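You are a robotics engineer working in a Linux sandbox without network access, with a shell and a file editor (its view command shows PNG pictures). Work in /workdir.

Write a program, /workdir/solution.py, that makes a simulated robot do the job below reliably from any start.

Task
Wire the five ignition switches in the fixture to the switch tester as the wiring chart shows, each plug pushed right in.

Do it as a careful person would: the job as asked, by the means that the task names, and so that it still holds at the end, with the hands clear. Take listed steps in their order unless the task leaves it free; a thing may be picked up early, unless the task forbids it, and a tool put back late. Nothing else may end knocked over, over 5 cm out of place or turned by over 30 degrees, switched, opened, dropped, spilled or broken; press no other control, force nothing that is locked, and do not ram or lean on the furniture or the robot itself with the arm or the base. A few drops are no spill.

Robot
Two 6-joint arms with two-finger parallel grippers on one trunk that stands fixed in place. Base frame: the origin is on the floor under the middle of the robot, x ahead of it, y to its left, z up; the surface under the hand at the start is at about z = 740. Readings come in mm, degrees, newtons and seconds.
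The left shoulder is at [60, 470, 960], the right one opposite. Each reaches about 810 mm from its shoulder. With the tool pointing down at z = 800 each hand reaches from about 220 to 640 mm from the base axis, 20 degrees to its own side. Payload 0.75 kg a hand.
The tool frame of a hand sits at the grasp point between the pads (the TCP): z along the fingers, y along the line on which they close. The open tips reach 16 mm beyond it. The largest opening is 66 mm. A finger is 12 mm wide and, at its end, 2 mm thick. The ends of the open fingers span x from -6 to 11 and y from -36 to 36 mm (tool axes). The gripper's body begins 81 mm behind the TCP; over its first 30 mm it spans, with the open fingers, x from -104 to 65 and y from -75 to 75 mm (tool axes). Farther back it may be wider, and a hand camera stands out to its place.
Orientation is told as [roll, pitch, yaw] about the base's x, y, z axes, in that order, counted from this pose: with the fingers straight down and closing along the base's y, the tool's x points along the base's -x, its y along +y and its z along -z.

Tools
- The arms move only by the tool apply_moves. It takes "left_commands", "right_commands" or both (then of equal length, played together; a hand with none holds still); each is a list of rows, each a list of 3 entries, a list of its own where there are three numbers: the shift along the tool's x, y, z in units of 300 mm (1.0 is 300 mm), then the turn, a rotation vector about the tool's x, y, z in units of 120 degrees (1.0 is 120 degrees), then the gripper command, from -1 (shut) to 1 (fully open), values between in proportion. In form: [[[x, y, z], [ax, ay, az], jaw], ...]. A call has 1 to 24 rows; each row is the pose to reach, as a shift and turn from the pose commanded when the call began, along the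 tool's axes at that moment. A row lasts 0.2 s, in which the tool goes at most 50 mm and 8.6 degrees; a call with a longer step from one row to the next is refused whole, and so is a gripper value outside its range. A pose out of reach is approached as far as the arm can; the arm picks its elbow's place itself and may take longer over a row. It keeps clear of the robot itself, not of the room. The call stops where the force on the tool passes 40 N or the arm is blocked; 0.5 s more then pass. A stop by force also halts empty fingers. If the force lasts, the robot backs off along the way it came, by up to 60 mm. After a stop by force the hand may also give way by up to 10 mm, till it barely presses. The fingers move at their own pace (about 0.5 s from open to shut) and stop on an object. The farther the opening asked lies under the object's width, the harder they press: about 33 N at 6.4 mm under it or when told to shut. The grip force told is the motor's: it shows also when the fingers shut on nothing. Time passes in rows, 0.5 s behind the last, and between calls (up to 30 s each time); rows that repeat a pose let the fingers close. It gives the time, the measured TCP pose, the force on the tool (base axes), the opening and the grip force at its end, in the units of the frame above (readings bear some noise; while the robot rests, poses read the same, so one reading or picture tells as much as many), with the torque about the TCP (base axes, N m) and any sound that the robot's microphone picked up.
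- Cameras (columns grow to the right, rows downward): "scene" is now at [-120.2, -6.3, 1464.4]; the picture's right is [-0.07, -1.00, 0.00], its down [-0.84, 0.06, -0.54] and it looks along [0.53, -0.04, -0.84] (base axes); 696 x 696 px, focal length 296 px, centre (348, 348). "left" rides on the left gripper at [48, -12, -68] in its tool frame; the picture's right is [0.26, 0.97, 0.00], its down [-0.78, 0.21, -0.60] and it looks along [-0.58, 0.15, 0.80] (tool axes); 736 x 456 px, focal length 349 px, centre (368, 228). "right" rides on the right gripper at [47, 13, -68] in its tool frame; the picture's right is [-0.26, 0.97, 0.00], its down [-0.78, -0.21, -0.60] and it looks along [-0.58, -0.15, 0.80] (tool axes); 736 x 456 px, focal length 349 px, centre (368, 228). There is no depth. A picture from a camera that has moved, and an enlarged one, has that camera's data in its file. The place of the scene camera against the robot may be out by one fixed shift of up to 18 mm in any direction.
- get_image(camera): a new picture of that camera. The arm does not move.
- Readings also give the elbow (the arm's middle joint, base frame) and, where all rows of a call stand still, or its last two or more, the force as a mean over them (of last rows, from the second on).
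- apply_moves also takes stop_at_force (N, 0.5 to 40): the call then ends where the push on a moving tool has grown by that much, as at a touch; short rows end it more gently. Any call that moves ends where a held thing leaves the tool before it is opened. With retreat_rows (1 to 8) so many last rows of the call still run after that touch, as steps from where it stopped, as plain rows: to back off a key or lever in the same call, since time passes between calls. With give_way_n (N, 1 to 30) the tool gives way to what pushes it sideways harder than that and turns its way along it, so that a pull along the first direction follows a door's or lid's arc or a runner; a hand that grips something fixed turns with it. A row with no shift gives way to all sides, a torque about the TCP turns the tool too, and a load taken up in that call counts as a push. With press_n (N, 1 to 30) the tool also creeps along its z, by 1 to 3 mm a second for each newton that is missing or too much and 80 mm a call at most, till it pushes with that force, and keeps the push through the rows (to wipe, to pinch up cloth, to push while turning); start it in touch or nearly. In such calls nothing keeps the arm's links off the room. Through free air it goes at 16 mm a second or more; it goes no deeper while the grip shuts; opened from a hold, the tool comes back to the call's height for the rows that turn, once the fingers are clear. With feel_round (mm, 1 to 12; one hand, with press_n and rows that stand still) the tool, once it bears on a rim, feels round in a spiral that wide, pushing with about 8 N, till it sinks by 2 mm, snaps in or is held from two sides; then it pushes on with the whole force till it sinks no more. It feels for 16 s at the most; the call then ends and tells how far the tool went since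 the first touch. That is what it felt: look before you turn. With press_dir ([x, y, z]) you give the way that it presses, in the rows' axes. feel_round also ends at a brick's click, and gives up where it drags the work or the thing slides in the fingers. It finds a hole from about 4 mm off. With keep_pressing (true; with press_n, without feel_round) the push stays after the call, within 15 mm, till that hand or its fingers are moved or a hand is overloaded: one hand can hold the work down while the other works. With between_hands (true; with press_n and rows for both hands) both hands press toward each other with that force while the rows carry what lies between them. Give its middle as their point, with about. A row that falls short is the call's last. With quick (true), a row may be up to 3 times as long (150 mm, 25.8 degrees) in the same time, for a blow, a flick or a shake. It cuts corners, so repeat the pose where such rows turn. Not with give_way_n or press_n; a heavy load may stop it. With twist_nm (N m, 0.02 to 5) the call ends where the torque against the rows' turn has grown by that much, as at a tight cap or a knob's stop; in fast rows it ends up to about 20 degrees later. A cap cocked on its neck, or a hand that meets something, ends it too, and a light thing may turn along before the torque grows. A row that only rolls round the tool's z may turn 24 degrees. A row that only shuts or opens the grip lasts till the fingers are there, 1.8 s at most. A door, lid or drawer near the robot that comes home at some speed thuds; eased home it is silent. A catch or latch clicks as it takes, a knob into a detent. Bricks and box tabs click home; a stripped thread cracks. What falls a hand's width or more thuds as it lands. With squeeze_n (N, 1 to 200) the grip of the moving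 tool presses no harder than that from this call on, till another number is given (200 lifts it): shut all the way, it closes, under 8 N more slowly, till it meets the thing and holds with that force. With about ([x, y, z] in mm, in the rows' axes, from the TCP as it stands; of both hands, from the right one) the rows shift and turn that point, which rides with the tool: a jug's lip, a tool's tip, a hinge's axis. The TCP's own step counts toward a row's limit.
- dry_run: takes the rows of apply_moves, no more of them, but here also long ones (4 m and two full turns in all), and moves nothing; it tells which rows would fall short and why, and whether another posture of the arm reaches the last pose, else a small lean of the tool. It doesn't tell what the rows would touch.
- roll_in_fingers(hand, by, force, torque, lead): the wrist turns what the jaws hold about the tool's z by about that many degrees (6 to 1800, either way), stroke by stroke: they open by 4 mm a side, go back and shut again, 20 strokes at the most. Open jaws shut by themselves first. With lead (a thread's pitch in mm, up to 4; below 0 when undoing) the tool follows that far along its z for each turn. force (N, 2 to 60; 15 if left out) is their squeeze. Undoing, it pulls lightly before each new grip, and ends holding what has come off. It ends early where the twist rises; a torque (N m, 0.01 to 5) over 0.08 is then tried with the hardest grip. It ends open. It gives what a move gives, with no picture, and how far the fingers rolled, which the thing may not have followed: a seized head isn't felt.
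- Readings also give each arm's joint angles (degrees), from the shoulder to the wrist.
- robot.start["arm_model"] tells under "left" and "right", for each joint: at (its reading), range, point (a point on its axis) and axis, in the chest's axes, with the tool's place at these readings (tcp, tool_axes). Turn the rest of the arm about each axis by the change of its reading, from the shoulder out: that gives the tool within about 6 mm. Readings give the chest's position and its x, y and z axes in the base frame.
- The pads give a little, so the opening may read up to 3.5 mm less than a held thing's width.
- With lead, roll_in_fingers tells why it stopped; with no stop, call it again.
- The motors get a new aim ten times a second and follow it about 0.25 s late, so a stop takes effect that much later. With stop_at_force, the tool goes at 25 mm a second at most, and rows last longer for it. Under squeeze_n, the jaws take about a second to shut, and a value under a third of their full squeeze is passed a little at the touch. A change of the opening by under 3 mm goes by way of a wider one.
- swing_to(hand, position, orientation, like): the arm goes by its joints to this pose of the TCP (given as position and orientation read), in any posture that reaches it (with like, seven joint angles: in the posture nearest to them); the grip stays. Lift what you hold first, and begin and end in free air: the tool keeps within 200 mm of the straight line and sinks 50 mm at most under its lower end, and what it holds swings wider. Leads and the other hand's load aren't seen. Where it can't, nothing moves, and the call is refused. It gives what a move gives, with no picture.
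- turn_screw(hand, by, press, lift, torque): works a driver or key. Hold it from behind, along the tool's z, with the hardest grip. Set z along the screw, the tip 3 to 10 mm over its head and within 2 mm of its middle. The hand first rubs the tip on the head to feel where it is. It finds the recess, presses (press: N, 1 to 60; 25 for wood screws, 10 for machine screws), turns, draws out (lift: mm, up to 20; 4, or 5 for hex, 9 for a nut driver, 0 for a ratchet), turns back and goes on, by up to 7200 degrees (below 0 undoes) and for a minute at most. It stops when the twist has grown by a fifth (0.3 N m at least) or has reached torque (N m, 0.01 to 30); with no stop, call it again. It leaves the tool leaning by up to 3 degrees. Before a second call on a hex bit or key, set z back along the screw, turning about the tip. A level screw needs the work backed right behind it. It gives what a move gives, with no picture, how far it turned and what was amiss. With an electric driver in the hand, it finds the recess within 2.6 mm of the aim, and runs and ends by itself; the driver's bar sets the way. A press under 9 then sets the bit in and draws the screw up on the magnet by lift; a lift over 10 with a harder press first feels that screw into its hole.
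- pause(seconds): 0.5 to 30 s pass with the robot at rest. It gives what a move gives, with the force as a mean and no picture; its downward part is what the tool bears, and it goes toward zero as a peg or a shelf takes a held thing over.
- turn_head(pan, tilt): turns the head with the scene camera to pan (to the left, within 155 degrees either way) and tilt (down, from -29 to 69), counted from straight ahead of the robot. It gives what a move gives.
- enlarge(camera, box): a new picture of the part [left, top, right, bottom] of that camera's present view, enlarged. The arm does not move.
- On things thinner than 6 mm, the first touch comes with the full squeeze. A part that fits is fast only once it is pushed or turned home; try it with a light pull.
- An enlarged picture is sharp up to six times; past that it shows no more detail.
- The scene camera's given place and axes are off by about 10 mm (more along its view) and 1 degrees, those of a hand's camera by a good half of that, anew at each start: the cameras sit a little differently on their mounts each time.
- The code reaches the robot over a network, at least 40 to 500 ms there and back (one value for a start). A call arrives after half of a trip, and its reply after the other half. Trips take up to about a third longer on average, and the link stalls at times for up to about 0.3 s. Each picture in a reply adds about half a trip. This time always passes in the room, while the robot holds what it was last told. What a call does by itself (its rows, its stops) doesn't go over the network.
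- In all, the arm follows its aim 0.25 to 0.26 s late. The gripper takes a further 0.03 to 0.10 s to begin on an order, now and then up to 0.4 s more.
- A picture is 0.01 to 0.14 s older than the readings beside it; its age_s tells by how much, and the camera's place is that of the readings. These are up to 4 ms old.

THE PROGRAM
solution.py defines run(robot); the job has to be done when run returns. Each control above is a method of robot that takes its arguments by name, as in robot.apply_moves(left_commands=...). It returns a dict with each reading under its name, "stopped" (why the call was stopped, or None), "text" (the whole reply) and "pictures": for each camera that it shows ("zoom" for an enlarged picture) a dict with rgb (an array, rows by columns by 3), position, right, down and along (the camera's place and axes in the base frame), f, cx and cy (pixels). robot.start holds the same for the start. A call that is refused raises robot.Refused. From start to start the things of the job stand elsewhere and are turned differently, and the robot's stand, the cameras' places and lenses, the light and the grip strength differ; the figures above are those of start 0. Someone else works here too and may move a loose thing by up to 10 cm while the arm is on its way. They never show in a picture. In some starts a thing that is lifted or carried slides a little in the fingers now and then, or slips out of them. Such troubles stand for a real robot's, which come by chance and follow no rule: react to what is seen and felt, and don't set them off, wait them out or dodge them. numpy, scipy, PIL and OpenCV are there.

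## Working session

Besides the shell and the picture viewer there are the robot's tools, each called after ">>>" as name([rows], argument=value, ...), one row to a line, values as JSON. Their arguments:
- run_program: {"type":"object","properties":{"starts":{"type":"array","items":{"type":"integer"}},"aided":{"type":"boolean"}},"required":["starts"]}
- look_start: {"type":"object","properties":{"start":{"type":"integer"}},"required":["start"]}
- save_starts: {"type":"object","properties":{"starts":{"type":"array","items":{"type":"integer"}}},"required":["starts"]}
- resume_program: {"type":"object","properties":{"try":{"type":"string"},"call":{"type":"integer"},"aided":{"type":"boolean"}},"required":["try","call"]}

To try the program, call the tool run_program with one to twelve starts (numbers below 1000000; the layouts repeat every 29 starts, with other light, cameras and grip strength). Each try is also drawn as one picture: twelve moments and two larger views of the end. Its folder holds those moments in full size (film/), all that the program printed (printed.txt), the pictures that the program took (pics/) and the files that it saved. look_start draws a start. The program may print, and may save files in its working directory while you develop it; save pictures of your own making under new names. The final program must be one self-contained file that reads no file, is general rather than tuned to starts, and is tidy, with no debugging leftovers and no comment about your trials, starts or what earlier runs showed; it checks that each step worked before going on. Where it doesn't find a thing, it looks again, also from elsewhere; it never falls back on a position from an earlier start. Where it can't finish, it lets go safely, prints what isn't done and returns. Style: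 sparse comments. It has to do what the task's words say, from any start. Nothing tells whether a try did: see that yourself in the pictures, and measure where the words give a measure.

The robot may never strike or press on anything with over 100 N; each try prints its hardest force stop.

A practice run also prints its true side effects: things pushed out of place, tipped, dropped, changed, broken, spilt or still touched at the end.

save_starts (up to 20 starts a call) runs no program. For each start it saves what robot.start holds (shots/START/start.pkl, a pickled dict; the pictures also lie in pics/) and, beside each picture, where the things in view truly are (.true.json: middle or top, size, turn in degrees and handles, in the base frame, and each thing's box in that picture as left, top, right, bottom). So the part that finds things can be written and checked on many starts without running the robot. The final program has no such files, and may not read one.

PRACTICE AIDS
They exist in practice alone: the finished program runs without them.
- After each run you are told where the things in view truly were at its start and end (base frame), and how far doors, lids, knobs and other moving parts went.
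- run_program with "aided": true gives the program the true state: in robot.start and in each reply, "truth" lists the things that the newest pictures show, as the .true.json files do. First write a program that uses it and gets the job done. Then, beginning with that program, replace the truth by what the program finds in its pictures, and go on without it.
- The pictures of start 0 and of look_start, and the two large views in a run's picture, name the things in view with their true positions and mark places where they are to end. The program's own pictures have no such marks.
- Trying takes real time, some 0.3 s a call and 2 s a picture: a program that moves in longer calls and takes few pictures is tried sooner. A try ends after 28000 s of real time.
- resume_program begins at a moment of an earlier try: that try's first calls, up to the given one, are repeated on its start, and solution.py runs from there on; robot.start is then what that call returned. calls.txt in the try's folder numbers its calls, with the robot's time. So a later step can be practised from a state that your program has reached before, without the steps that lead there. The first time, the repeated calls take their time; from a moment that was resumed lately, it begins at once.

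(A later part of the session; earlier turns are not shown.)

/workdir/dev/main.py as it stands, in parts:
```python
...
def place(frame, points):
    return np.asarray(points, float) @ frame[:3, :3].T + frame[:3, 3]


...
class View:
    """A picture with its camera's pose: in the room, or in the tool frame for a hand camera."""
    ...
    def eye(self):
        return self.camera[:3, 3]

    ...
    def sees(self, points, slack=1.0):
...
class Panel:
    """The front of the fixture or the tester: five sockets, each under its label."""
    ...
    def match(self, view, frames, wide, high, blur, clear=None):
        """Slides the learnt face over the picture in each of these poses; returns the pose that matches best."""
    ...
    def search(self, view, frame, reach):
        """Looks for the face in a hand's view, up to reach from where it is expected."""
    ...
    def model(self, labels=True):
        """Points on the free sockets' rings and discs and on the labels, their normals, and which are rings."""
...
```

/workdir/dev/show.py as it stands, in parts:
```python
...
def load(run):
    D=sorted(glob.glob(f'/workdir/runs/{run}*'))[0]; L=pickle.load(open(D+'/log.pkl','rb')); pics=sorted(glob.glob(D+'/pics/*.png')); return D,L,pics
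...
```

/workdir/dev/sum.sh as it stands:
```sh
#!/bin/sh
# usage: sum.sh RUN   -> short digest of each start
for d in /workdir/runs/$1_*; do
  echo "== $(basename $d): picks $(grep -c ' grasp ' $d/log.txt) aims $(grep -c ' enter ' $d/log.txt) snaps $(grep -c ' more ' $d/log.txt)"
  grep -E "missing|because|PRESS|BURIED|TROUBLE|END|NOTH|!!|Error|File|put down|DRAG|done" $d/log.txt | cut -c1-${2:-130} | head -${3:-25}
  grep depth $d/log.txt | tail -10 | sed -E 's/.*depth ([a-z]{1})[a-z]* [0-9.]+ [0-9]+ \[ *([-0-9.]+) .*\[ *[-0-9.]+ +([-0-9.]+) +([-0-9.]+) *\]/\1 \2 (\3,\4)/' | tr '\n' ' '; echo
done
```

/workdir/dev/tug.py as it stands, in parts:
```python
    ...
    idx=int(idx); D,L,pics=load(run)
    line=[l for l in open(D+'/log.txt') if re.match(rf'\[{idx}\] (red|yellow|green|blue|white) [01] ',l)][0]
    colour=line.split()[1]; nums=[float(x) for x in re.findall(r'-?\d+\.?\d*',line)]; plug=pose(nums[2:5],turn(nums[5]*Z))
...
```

>>> run_program(starts=[2020,58,2051,137,2029,2036,2038,2059,2043,2044,240,269])

```text
start 2020: the program ran to its end; ended at 624 s after 370 calls; force stops 0; side effects: none; picture: runs/029_start2020/film.png
truly, at the start (base frame, mm): red lead middle [316.0, -60.0, 743.0]; red plug middle [328.0, 208.0, 746.0], turned 118.0 degrees; red plug middle [331.0, -331.0, 746.0], turned 23.0 degrees; yellow lead middle [473.0, -13.0, 743.0]; yellow plug middle [462.0, 258.0, 746.0], turned -69.0 degrees; yellow plug middle [484.0, -285.0, 746.0], turned -162.0 degrees; green lead middle [375.0, 15.0, 743.0]; green plug middle [359.0, 287.0, 746.0], turned -106.0 degrees; green plug middle [400.0, -255.0, 746.0], turned -98.0 degrees; blue lead middle [395.0, 127.0, 743.0]; blue plug middle [387.0, 399.0, 746.0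], turned 79.0 degrees; blue plug middle [412.0, -143.0, 746.0], turned 116.0 degrees; white lead middle [292.0, -12.0, 745.0]; white plug middle [316.0, 257.0, 746.0], turned -1.0 degrees; white plug middle [285.0, -281.0, 746.0], turned -167.0 degrees; switch tester middle [588.0, -80.0, 797.0], turned -90.0 degrees
truly, at the end (base frame, mm): red lead middle [432.0, 143.0, 756.0]; red plug middle [530.0, 340.0, 779.0], turned 82.0 degrees; red plug middle [530.0, -30.0, 780.0], turned -94.0 degrees; yellow lead middle [424.0, 119.0, 762.0]; yellow plug middle [531.0, 290.0, 780.0], turned -90.0 degrees; yellow plug middle [530.0, 20.0, 780.0], turned -90.0 degrees; green lead middle [427.0, 53.0, 756.0]; green plug middle [531.0, 240.0, 780.0], turned 21.0 degrees; green plug middle [531.0, -130.0, 780.0], turned 105.0 degrees; blue lead middle [427.0, 8.0, 755.0]; blue plug middle [531.0, 190.0, 780.0], turned -5.0 degrees; blue plug middle [531.0, -180.0, 780.0], turned 167.0 degrees; white lead middle [409.0, 31.0, 757.0]; white plug middle [531.0, 140.0, 779.0], turned -90.0 degrees; white plug middle [530.0, -80.0, 779.0], turned -90.0 degrees; dial hub middle [383.0, -450.0, 745.0], turned -90.0 degrees

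start 58: the program ran to its end; ended at 658 s after 361 calls; force stops 0; side effects: none; picture: runs/029_start58/film.png
truly, at the start (base frame, mm): red lead middle [388.0, 70.0, 743.0]; red plug middle [382.0, 342.0, 746.0], turned -105.0 degrees; red plug middle [394.0, -201.0, 746.0], turned -41.0 degrees; yellow lead middle [468.0, -81.0, 743.0]; yellow plug middle [493.0, 190.0, 746.0], turned -77.0 degrees; yellow plug middle [442.0, -351.0, 746.0], turned -170.0 degrees; green lead middle [287.0, 65.0, 743.0]; green plug middle [315.0, 334.0, 746.0], turned -153.0 degrees; green plug middle [278.0, -206.0, 746.0], turned -82.0 degrees; blue lead middle [322.0, -15.0, 743.0]; blue plug middle [270.0, 250.0, 747.0], turned -74.0 degrees; blue plug middle [354.0, -284.0, 746.0], turned -148.0 degrees; white lead middle [436.0, 42.0, 743.0]; white plug middle [446.0, 313.0, 746.0], turned -146.0 degrees; white plug middle [426.0, -230.0, 746.0], turned -51.0 degrees; switch fixture middle [569.0, 186.0, 797.0], turned -88.0 degrees
truly, at the end (base frame, mm): red lead middle [415.0, 84.0, 760.0]; red plug middle [508.0, 284.0, 780.0], turned 91.0 degrees; red plug middle [531.0, -80.0, 780.0], turned 121.0 degrees; yellow lead middle [406.0, 88.0, 760.0]; yellow plug middle [510.0, 234.0, 780.0], turned -176.0 degrees; yellow plug middle [530.0, -30.0, 780.0], turned -92.0 degrees; green lead middle [413.0, 1.0, 762.0]; green plug middle [512.0, 184.0, 780.0], turned 68.0 degrees; green plug middle [531.0, -180.0, 780.0], turned 135.0 degrees; blue lead middle [414.0, -49.0, 759.0]; blue plug middle [513.0, 134.0, 779.0], turned 7.0 degrees; blue plug middle [531.0, -230.0, 780.0], turned 176.0 degrees; white lead middle [405.0, 15.0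, 757.0]; white plug middle [516.0, 84.0, 780.0], turned 58.0 degrees; white plug middle [531.0, -130.0, 780.0], turned 102.0 degrees; dial hub middle [383.0, -500.0, 745.0], turned -90.0 degrees

start 2051: the program ran to its end; ended at 818 s after 439 calls; force stops 0; side effects: none; picture: runs/029_start2051/film.png
truly, at the start (base frame, mm): red lead middle [455.0, -143.0, 744.0]; red plug middle [400.0, 119.0, 746.0], turned 55.0 degrees; red plug middle [507.0, -408.0, 746.0], turned -24.0 degrees; yellow lead middle [374.0, -75.0, 743.0]; yellow plug middle [358.0, 196.0, 746.0], turned -21.0 degrees; yellow plug middle [390.0, -347.0, 746.0], turned 179.0 degrees; green lead middle [292.0, -75.0, 744.0]; green plug middle [256.0, 194.0, 746.0], turned -110.0 degrees; green plug middle [329.0, -344.0, 746.0], turned -35.0 degrees; blue lead middle [447.0, 42.0, 743.0]; blue plug middle [443.0, 312.0, 746.0], turned -63.0 degrees; blue plug middle [448.0, -229.0, 746.0], turned -96.0 degrees; white lead middle [283.0, 3.0, 743.0]; white plug middle [277.0, 274.0, 746.0], turned -112.0 degrees; white plug middle [284.0, -267.0, 746.0], turned -100.0 degrees; switch tester middle [538.0, -180.0, 797.0], turned -90.0 degrees
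truly, at the end (base frame, mm): red lead middle [363.0, 24.0, 758.0]; red plug middle [452.0, 219.0, 780.0], turned 61.0 degrees; red plug middle [480.0, -130.0, 780.0], turned 103.0 degrees; yellow lead middle [352.0, 4.0, 757.0]; yellow plug middle [454.0, 170.0, 780.0], turned -34.0 degrees; yellow plug middle [480.0, -80.0, 780.0], turned 127.0 degrees; green lead middle [356.0, -59.0, 760.0]; green plug middle [456.0, 120.0, 780.0], turned 4.0 degrees; green plug middle [480.0, -230.0, 780.0], turned 104.0 degrees; blue lead middle [376.0, -81.0, 757.0]; blue plug middle [458.0, 70.0, 780.0], turned 43.0 degrees; blue plug middle [480.0, -280.0, 779.0], turned -75.0 degrees; white lead middle [336.0, -79.0, 757.0]; white plug middle [460.0, 20.0, 779.0], turned 21.0 degrees; white plug middle [480.0, -180.0, 779.0], turned -169.0 degrees; dial hub middle [333.0, -550.0, 745.0], turned -90.0 degrees

start 137: the program ran to its end; ended at 775 s after 429 calls; force stops 0; side effects: none; picture: runs/029_start137/film.png
truly, at the start (base frame, mm): red lead middle [455.0, -143.0, 744.0]; red plug middle [400.0, 119.0, 746.0], turned 55.0 degrees; red plug middle [507.0, -408.0, 746.0], turned -24.0 degrees; yellow lead middle [374.0, -75.0, 743.0]; yellow plug middle [358.0, 196.0, 746.0], turned -21.0 degrees; yellow plug middle [390.0, -347.0, 746.0], turned 179.0 degrees; green lead middle [292.0, -75.0, 744.0]; green plug middle [256.0, 194.0, 746.0], turned -110.0 degrees; green plug middle [329.0, -344.0, 746.0], turned -35.0 degrees; blue lead middle [447.0, 42.0, 743.0]; blue plug middle [443.0, 312.0, 746.0], turned -64.0 degrees; blue plug middle [448.0, -229.0, 746.0], turned -96.0 degrees; white lead middle [283.0, 3.0, 743.0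]; white plug middle [277.0, 274.0, 746.0], turned -112.0 degrees; white plug middle [284.0, -267.0, 746.0], turned -100.0 degrees; switch tester middle [538.0, -180.0, 797.0], turned -90.0 degrees
truly, at the end (base frame, mm): red lead middle [364.0, 24.0, 758.0]; red plug middle [452.0, 220.0, 780.0], turned -38.0 degrees; red plug middle [481.0, -130.0, 780.0], turned 123.0 degrees; yellow lead middle [352.0, 3.0, 756.0]; yellow plug middle [454.0, 170.0, 780.0], turned 8.0 degrees; yellow plug middle [481.0, -80.0, 780.0], turned 159.0 degrees; green lead middle [356.0, -57.0, 760.0]; green plug middle [455.0, 120.0, 780.0], turned -15.0 degrees; green plug middle [481.0, -230.0, 780.0], turned 91.0 degrees; blue lead middle [376.0, -81.0, 757.0]; blue plug middle [457.0, 70.0, 780.0], turned 27.0 degrees; blue plug middle [481.0, -280.0, 780.0], turned -86.0 degrees; white lead middle [336.0, -81.0, 758.0]; white plug middle [459.0, 20.0, 780.0], turned 37.0 degrees; white plug middle [481.0, -180.0, 780.0], turned -136.0 degrees; dial hub middle [333.0, -550.0, 745.0], turned -90.0 degrees

start 2029: the program ran to its end; ended at 714 s after 441 calls; force stops 0; side effects: none; picture: runs/029_start2029/film.png
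truly, at the start (base frame, mm): red lead middle [300.0, -130.0, 743.0]; red plug middle [375.0, 89.0, 747.0], turned -151.0 degrees; red plug middle [343.0, -391.0, 746.0], turned -37.0 degrees; yellow lead middle [430.0, -21.0, 743.0]; yellow plug middle [439.0, 250.0, 750.0], turned 177.0 degrees; yellow plug middle [423.0, -293.0, 746.0], turned 26.0 degrees; green lead middle [348.0, 23.0, 743.0]; green plug middle [332.0, 292.0, 746.0], turned -91.0 degrees; green plug middle [360.0, -245.0, 746.0], turned 13.0 degrees; blue lead middle [422.0, 80.0, 743.0]; blue plug middle [442.0, 351.0, 746.0], turned -63.0 degrees; blue plug middle [401.0, -191.0, 746.0], turned -119.0 degrees; white lead middle [234.0, -95.0, 743.0]; white plug middle [223.0, 176.0, 746.0], turned -142.0 degrees; white plug middle [245.0, -367.0, 746.0], turned -47.0 degrees; switch fixture middle [527.0, 131.0, 797.0], turned -86.0 degrees
truly, at the end (base frame, mm): red lead middle [370.0, 32.0, 758.0]; red plug middle [463.0, 226.0, 780.0], turned 63.0 degrees; red plug middle [481.0, -130.0, 780.0], turned 96.0 degrees; yellow lead middle [359.0, 6.0, 758.0]; yellow plug middle [467.0, 176.0, 780.0], turned 82.0 degrees; yellow plug middle [481.0, -80.0, 780.0], turned 128.0 degrees; green lead middle [366.0, -49.0, 757.0]; green plug middle [470.0, 126.0, 780.0], turned 80.0 degrees; green plug middle [480.0, -230.0, 779.0], turned 106.0 degrees; blue lead middle [383.0, -79.0, 756.0]; blue plug middle [474.0, 76.0, 779.0], turned 10.0 degrees; blue plug middle [480.0, -280.0, 779.0], turned -91.0 degrees; white lead middle [346.0, -81.0, 758.0]; white plug middle [478.0, 27.0, 780.0], turned -85.0 degrees; white plug middle [481.0, -180.0, 780.0], turned 98.0 degrees; dial hub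 middle [333.0, -550.0, 745.0], turned -90.0 degrees

start 2036: the program ran to its end; ended at 729 s after 386 calls; force stops 0; side effects: none; picture: runs/029_start2036/film.png
truly, at the start (base frame, mm): red lead middle [354.0, -59.0, 744.0]; red plug middle [403.0, 209.0, 746.0], turned -107.0 degrees; red plug middle [311.0, -327.0, 746.0], turned 62.0 degrees; yellow lead middle [471.0, -38.0, 743.0]; yellow plug middle [493.0, 233.0, 746.0], turned -76.0 degrees; yellow plug middle [449.0, -309.0, 746.0], turned -169.0 degrees; green lead middle [308.0, 50.0, 743.0]; green plug middle [307.0, 322.0, 746.0], turned -155.0 degrees; green plug middle [308.0, -222.0, 746.0], turned -100.0 degrees; blue lead middle [423.0, 89.0, 743.0]; blue plug middle [419.0, 361.0, 746.0], turned -36.0 degrees; blue plug middle [427.0, -182.0, 746.0], turned -125.0 degrees; white lead middle [369.0, 37.0, 743.0]; white plug middle [371.0, 306.0, 746.0], turned -107.0 degrees; white plug middle [364.0, -233.0, 746.0], turned -81.0 degrees; switch fixture middle [570.0, 224.0, 797.0], turned -86.0 degrees
truly, at the end (base frame, mm): red lead middle [409.0, 138.0, 756.0]; red plug middle [505.0, 320.0, 779.0], turned 84.0 degrees; red plug middle [531.0, -30.0, 780.0], turned -91.0 degrees; yellow lead middle [413.0, 93.0, 763.0]; yellow plug middle [509.0, 270.0, 780.0], turned -85.0 degrees; yellow plug middle [531.0, 20.0, 780.0], turned -90.0 degrees; green lead middle [408.0, 41.0, 759.0]; green plug middle [513.0, 220.0, 779.0], turned 10.0 degrees; green plug middle [531.0, -130.0, 780.0], turned 174.0 degrees; blue lead middle [419.0, 7.0, 756.0]; blue plug middle [516.0, 170.0, 780.0], turned -31.0 degrees; blue plug middle [531.0, -180.0,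 780.0], turned 159.0 degrees; white lead middle [395.0, 27.0, 755.0]; white plug middle [520.0, 121.0, 780.0], turned 13.0 degrees; white plug middle [531.0, -80.0, 780.0], turned 132.0 degrees; dial hub middle [383.0, -450.0, 745.0], turned -90.0 degrees

start 2038: the program ran to its end; ended at 966 s after 574 calls; force stops 0; side effects: none; picture: runs/029_start2038/film.png
truly, at the start (base frame, mm): red lead middle [361.0, -107.0, 744.0]; red plug middle [339.0, 163.0, 746.0], turned 67.0 degrees; red plug middle [402.0, -376.0, 746.0], turned -93.0 degrees; yellow lead middle [392.0, -139.0, 744.0]; yellow plug middle [382.0, 127.0, 747.0], turned -81.0 degrees; yellow plug middle [363.0, -406.0, 746.0], turned 1.0 degrees; green lead middle [288.0, 6.0, 743.0]; green plug middle [328.0, 275.0, 746.0], turned -153.0 degrees; green plug middle [248.0, -263.0, 746.0], turned -78.0 degrees; blue lead middle [414.0, 57.0, 744.0]; blue plug middle [428.0, 327.0, 746.0], turned 41.0 degrees; blue plug middle [441.0, -209.0, 747.0], turned -67.0 degrees; white lead middle [224.0, -82.0, 743.0]; white plug middle [226.0, 190.0, 746.0], turned -144.0 degrees; white plug middle [221.0, -354.0, 746.0], turned -50.0 degrees; switch tester middle [538.0, -180.0, 797.0], turned -90.0 degrees
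truly, at the end (base frame, mm): red lead middle [360.0, 32.0, 755.0]; red plug middle [443.0, 221.0, 780.0], turned 55.0 degrees; red plug middle [481.0, -130.0, 780.0], turned 159.0 degrees; yellow lead middle [393.0, -25.0, 762.0]; yellow plug middle [442.0, 171.0, 780.0], turned 90.0 degrees; yellow plug middle [481.0, -80.0, 780.0], turned -176.0 degrees; green lead middle [351.0, -54.0, 756.0]; green plug middle [441.0, 121.0, 780.0], turned 71.0 degrees; green plug middle [480.0, -230.0, 779.0], turned -161.0 degrees; blue lead middle [373.0, -78.0, 761.0]; blue plug middle [439.0, 71.0, 780.0], turned 144.0 degrees; blue plug middle [480.0, -280.0, 780.0], turned -91.0 degrees; white lead middle [327.0, -81.0, 756.0]; white plug middle [438.0, 21.0, 779.0], turned 15.0 degrees; white plug middle [480.0, -180.0, 779.0], turned -175.0 degrees; dial hub middle [333.0, -550.0, 745.0], turned -90.0 degrees

start 2059: the program ran to its end; ended at 762 s after 359 calls; force stops 0; side effects: none; picture: runs/029_start2059/film.png
truly, at the start (base frame, mm): red lead middle [388.0, 70.0, 743.0]; red plug middle [382.0, 342.0, 746.0], turned -105.0 degrees; red plug middle [394.0, -201.0, 746.0], turned -41.0 degrees; yellow lead middle [468.0, -81.0, 743.0]; yellow plug middle [493.0, 190.0, 746.0], turned -77.0 degrees; yellow plug middle [442.0, -351.0, 746.0], turned -170.0 degrees; green lead middle [287.0, 65.0, 743.0]; green plug middle [315.0, 334.0, 746.0], turned -153.0 degrees; green plug middle [278.0, -206.0, 746.0], turned -82.0 degrees; blue lead middle [322.0, -15.0, 743.0]; blue plug middle [270.0, 250.0, 747.0], turned -74.0 degrees; blue plug middle [354.0, -284.0, 746.0], turned -148.0 degrees; white lead middle [436.0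, 42.0, 743.0]; white plug middle [446.0, 313.0, 746.0], turned -146.0 degrees; white plug middle [426.0, -230.0, 746.0], turned -51.0 degrees; switch fixture middle [569.0, 186.0, 797.0], turned -88.0 degrees
truly, at the end (base frame, mm): red lead middle [416.0, 83.0, 759.0]; red plug middle [508.0, 284.0, 780.0], turned 87.0 degrees; red plug middle [530.0, -80.0, 780.0], turned 102.0 degrees; yellow lead middle [407.0, 85.0, 760.0]; yellow plug middle [510.0, 234.0, 779.0], turned -166.0 degrees; yellow plug middle [530.0, -30.0, 780.0], turned -88.0 degrees; green lead middle [413.0, 2.0, 762.0]; green plug middle [512.0, 185.0, 779.0], turned 3.0 degrees; green plug middle [530.0, -180.0, 780.0], turned 170.0 degrees; blue lead middle [414.0, -50.0, 758.0]; blue plug middle [513.0, 135.0, 779.0], turned 10.0 degrees; blue plug middle [530.0, -230.0, 779.0], turned 167.0 degrees; white lead middle [405.0, 16.0, 756.0]; white plug middle [515.0, 85.0, 780.0], turned -6.0 degrees; white plug middle [530.0, -130.0, 780.0], turned 166.0 degrees; dial hub middle [383.0, -500.0, 745.0], turned -90.0 degrees

start 2043: the program ran to its end; ended at 681 s after 398 calls; force stops 0; side effects: none; picture: runs/029_start2043/film.png
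truly, at the start (base frame, mm): red lead middle [399.0, 8.0, 744.0]; red plug middle [341.0, 273.0, 746.0], turned 98.0 degrees; red plug middle [457.0, -257.0, 746.0], turned -27.0 degrees; yellow lead middle [376.0, -129.0, 744.0]; yellow plug middle [433.0, 136.0, 746.0], turned -151.0 degrees; yellow plug middle [298.0, -389.0, 746.0], turned -25.0 degrees; green lead middle [344.0, -83.0, 743.0]; green plug middle [347.0, 187.0, 749.0], turned 7.0 degrees; green plug middle [340.0, -352.0, 746.0], turned -174.0 degrees; blue lead middle [376.0, 10.0, 744.0]; blue plug middle [400.0, 277.0, 746.0], turned -24.0 degrees; blue plug middle [372.0, -256.0, 747.0], turned -87.0 degrees; white lead middle [256.0, 3.0, 743.0]; white plug middle [226.0, 273.0, 746.0], turned -137.0 degrees; white plug middle [287.0, -267.0, 746.0], turned -43.0 degrees; switch tester middle [538.0, -180.0, 797.0], turned -90.0 degrees
truly, at the end (base frame, mm): red lead middle [373.0, 43.0, 755.0]; red plug middle [477.0, 220.0, 780.0], turned 76.0 degrees; red plug middle [481.0, -130.0, 780.0], turned 174.0 degrees; yellow lead middle [355.0, 22.0, 760.0]; yellow plug middle [473.0, 170.0, 780.0], turned -130.0 degrees; yellow plug middle [481.0, -80.0, 780.0], turned 122.0 degrees; green lead middle [364.0, -52.0, 763.0]; green plug middle [469.0, 121.0, 779.0], turned -2.0 degrees; green plug middle [481.0, -230.0, 780.0], turned 90.0 degrees; blue lead middle [364.0, -105.0, 755.0]; blue plug middle [464.0, 71.0, 779.0], turned 11.0 degrees; blue plug middle [480.0, -280.0, 779.0], turned 97.0 degrees; white lead middle [337.0, -74.0, 758.0]; white plug middle [460.0, 21.0, 779.0], turned 3.0 degrees; white plug middle [481.0, -180.0, 780.0], turned 177.0 degrees; dial hub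 middle [333.0, -550.0, 745.0], turned -90.0 degrees

start 2044: the program ran to its end; ended at 719 s after 381 calls; force stops 0; side effects: none; picture: runs/029_start2044/film.png
truly, at the start (base frame, mm): red lead middle [373.0, -88.0, 744.0]; red plug middle [352.0, 182.0, 746.0], turned -148.0 degrees; red plug middle [393.0, -359.0, 746.0], turned -40.0 degrees; yellow lead middle [353.0, -47.0, 744.0]; yellow plug middle [423.0, 211.0, 746.0], turned -46.0 degrees; yellow plug middle [322.0, -308.0, 746.0], turned -158.0 degrees; green lead middle [251.0, -172.0, 743.0]; green plug middle [230.0, 99.0, 746.0], turned -141.0 degrees; green plug middle [271.0, -443.0, 746.0], turned -65.0 degrees; blue lead middle [366.0, 36.0, 744.0]; blue plug middle [399.0, 302.0, 746.0], turned -106.0 degrees; blue plug middle [366.0, -228.0, 746.0], turned -144.0 degrees; white lead middle [293.0, 61.0, 743.0]; white plug middle [308.0, 332.0, 746.0], turned -147.0 degrees; white plug middle [278.0, -210.0, 746.0], turned -52.0 degrees; switch tester middle [538.0, -180.0, 797.0], turned -90.0 degrees
truly, at the end (base frame, mm): red lead middle [376.0, 45.0, 758.0]; red plug middle [470.0, 248.0, 780.0], turned 86.0 degrees; red plug middle [480.0, -130.0, 779.0], turned 166.0 degrees; yellow lead middle [350.0, 57.0, 754.0]; yellow plug middle [470.0, 198.0, 780.0], turned 52.0 degrees; yellow plug middle [481.0, -80.0, 780.0], turned 162.0 degrees; green lead middle [371.0, -40.0, 763.0]; green plug middle [470.0, 148.0, 780.0], turned 71.0 degrees; green plug middle [480.0, -230.0, 780.0], turned 134.0 degrees; blue lead middle [377.0, -81.0, 759.0]; blue plug middle [470.0, 98.0, 780.0], turned 32.0 degrees; blue plug middle [480.0, -280.0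, 780.0], turned -91.0 degrees; white lead middle [345.0, -58.0, 756.0]; white plug middle [470.0, 48.0, 780.0], turned 26.0 degrees; white plug middle [480.0, -180.0, 780.0], turned 163.0 degrees; dial hub middle [333.0, -550.0, 745.0], turned -90.0 degrees

start 240: the program ran to its end; ended at 998 s after 573 calls; force stops 0; side effects: none; picture: runs/029_start240/film.png
truly, at the start (base frame, mm): red lead middle [361.0, -107.0, 744.0]; red plug middle [339.0, 163.0, 746.0], turned 67.0 degrees; red plug middle [402.0, -376.0, 746.0], turned -93.0 degrees; yellow lead middle [392.0, -140.0, 744.0]; yellow plug middle [382.0, 127.0, 747.0], turned -81.0 degrees; yellow plug middle [363.0, -406.0, 746.0], turned 1.0 degrees; green lead middle [288.0, 6.0, 743.0]; green plug middle [328.0, 275.0, 746.0], turned -154.0 degrees; green plug middle [248.0, -263.0, 746.0], turned -78.0 degrees; blue lead middle [414.0, 57.0, 744.0]; blue plug middle [428.0, 327.0, 746.0], turned -75.0 degrees; blue plug middle [441.0, -209.0, 747.0], turned -67.0 degrees; white lead middle [224.0, -82.0, 743.0]; white plug middle [226.0, 190.0, 746.0], turned -144.0 degrees; white plug middle [221.0, -354.0, 746.0], turned -50.0 degrees; switch tester middle [538.0, -180.0, 797.0], turned -90.0 degrees
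truly, at the end (base frame, mm): red lead middle [354.0, 41.0, 758.0]; red plug middle [444.0, 221.0, 780.0], turned 75.0 degrees; red plug middle [480.0, -130.0, 780.0], turned 121.0 degrees; yellow lead middle [355.0, -3.0, 765.0]; yellow plug middle [442.0, 171.0, 779.0], turned -91.0 degrees; yellow plug middle [481.0, -80.0, 780.0], turned -174.0 degrees; green lead middle [349.0, -58.0, 760.0]; green plug middle [441.0, 121.0, 780.0], turned 8.0 degrees; green plug middle [480.0, -230.0, 780.0], turned 170.0 degrees; blue lead middle [354.0, -96.0, 755.0]; blue plug middle [439.0, 71.0, 780.0], turned -62.0 degrees; blue plug middle [480.0, -280.0, 780.0], turned -91.0 degrees; white lead middle [326.0, -81.0, 758.0]; white plug middle [438.0, 22.0, 780.0], turned 12.0 degrees; white plug middle [480.0, -180.0, 780.0], turned 155.0 degrees; dial hub middle [333.0, -550.0, 745.0], turned -90.0 degrees

start 269: the program ran to its end; ended at 817 s after 547 calls; force stops 0; side effects: none; picture: runs/029_start269/film.png
truly, at the start (base frame, mm): red lead middle [361.0, -107.0, 744.0]; red plug middle [339.0, 163.0, 746.0], turned 67.0 degrees; red plug middle [402.0, -376.0, 746.0], turned -93.0 degrees; yellow lead middle [392.0, -139.0, 744.0]; yellow plug middle [382.0, 127.0, 747.0], turned -81.0 degrees; yellow plug middle [363.0, -406.0, 746.0], turned 1.0 degrees; green lead middle [288.0, 6.0, 743.0]; green plug middle [328.0, 275.0, 746.0], turned -153.0 degrees; green plug middle [248.0, -263.0, 746.0], turned -78.0 degrees; blue lead middle [414.0, 57.0, 744.0]; blue plug middle [428.0, 327.0, 746.0], turned 41.0 degrees; blue plug middle [441.0, -209.0, 747.0], turned -67.0 degrees; white lead middle [224.0, -82.0, 743.0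]; white plug middle [226.0, 190.0, 746.0], turned -144.0 degrees; white plug middle [221.0, -354.0, 746.0], turned -50.0 degrees; switch fixture middle [498.0, 120.0, 797.0], turned -92.0 degrees
truly, at the end (base frame, mm): red lead middle [358.0, 35.0, 754.0]; red plug middle [443.0, 222.0, 780.0], turned 74.0 degrees; red plug middle [480.0, -130.0, 779.0], turned 179.0 degrees; yellow lead middle [390.0, -22.0, 758.0]; yellow plug middle [441.0, 171.0, 780.0], turned 92.0 degrees; yellow plug middle [481.0, -80.0, 780.0], turned 99.0 degrees; green lead middle [352.0, -54.0, 756.0]; green plug middle [440.0, 122.0, 780.0], turned 26.0 degrees; green plug middle [481.0, -230.0, 780.0], turned 98.0 degrees; blue lead middle [377.0, -74.0, 761.0]; blue plug middle [438.0, 72.0, 780.0], turned 13.0 degrees; blue plug middle [481.0, -280.0, 780.0], turned 90.0 degrees; white lead middle [326.0, -80.0, 756.0]; white plug middle [436.0, 22.0, 779.0], turned -9.0 degrees; white plug middle [481.0, -180.0, 780.0], turned 124.0 degrees; dial hub middle [333.0, -550.0, 745.0], turned -90.0 degrees
```

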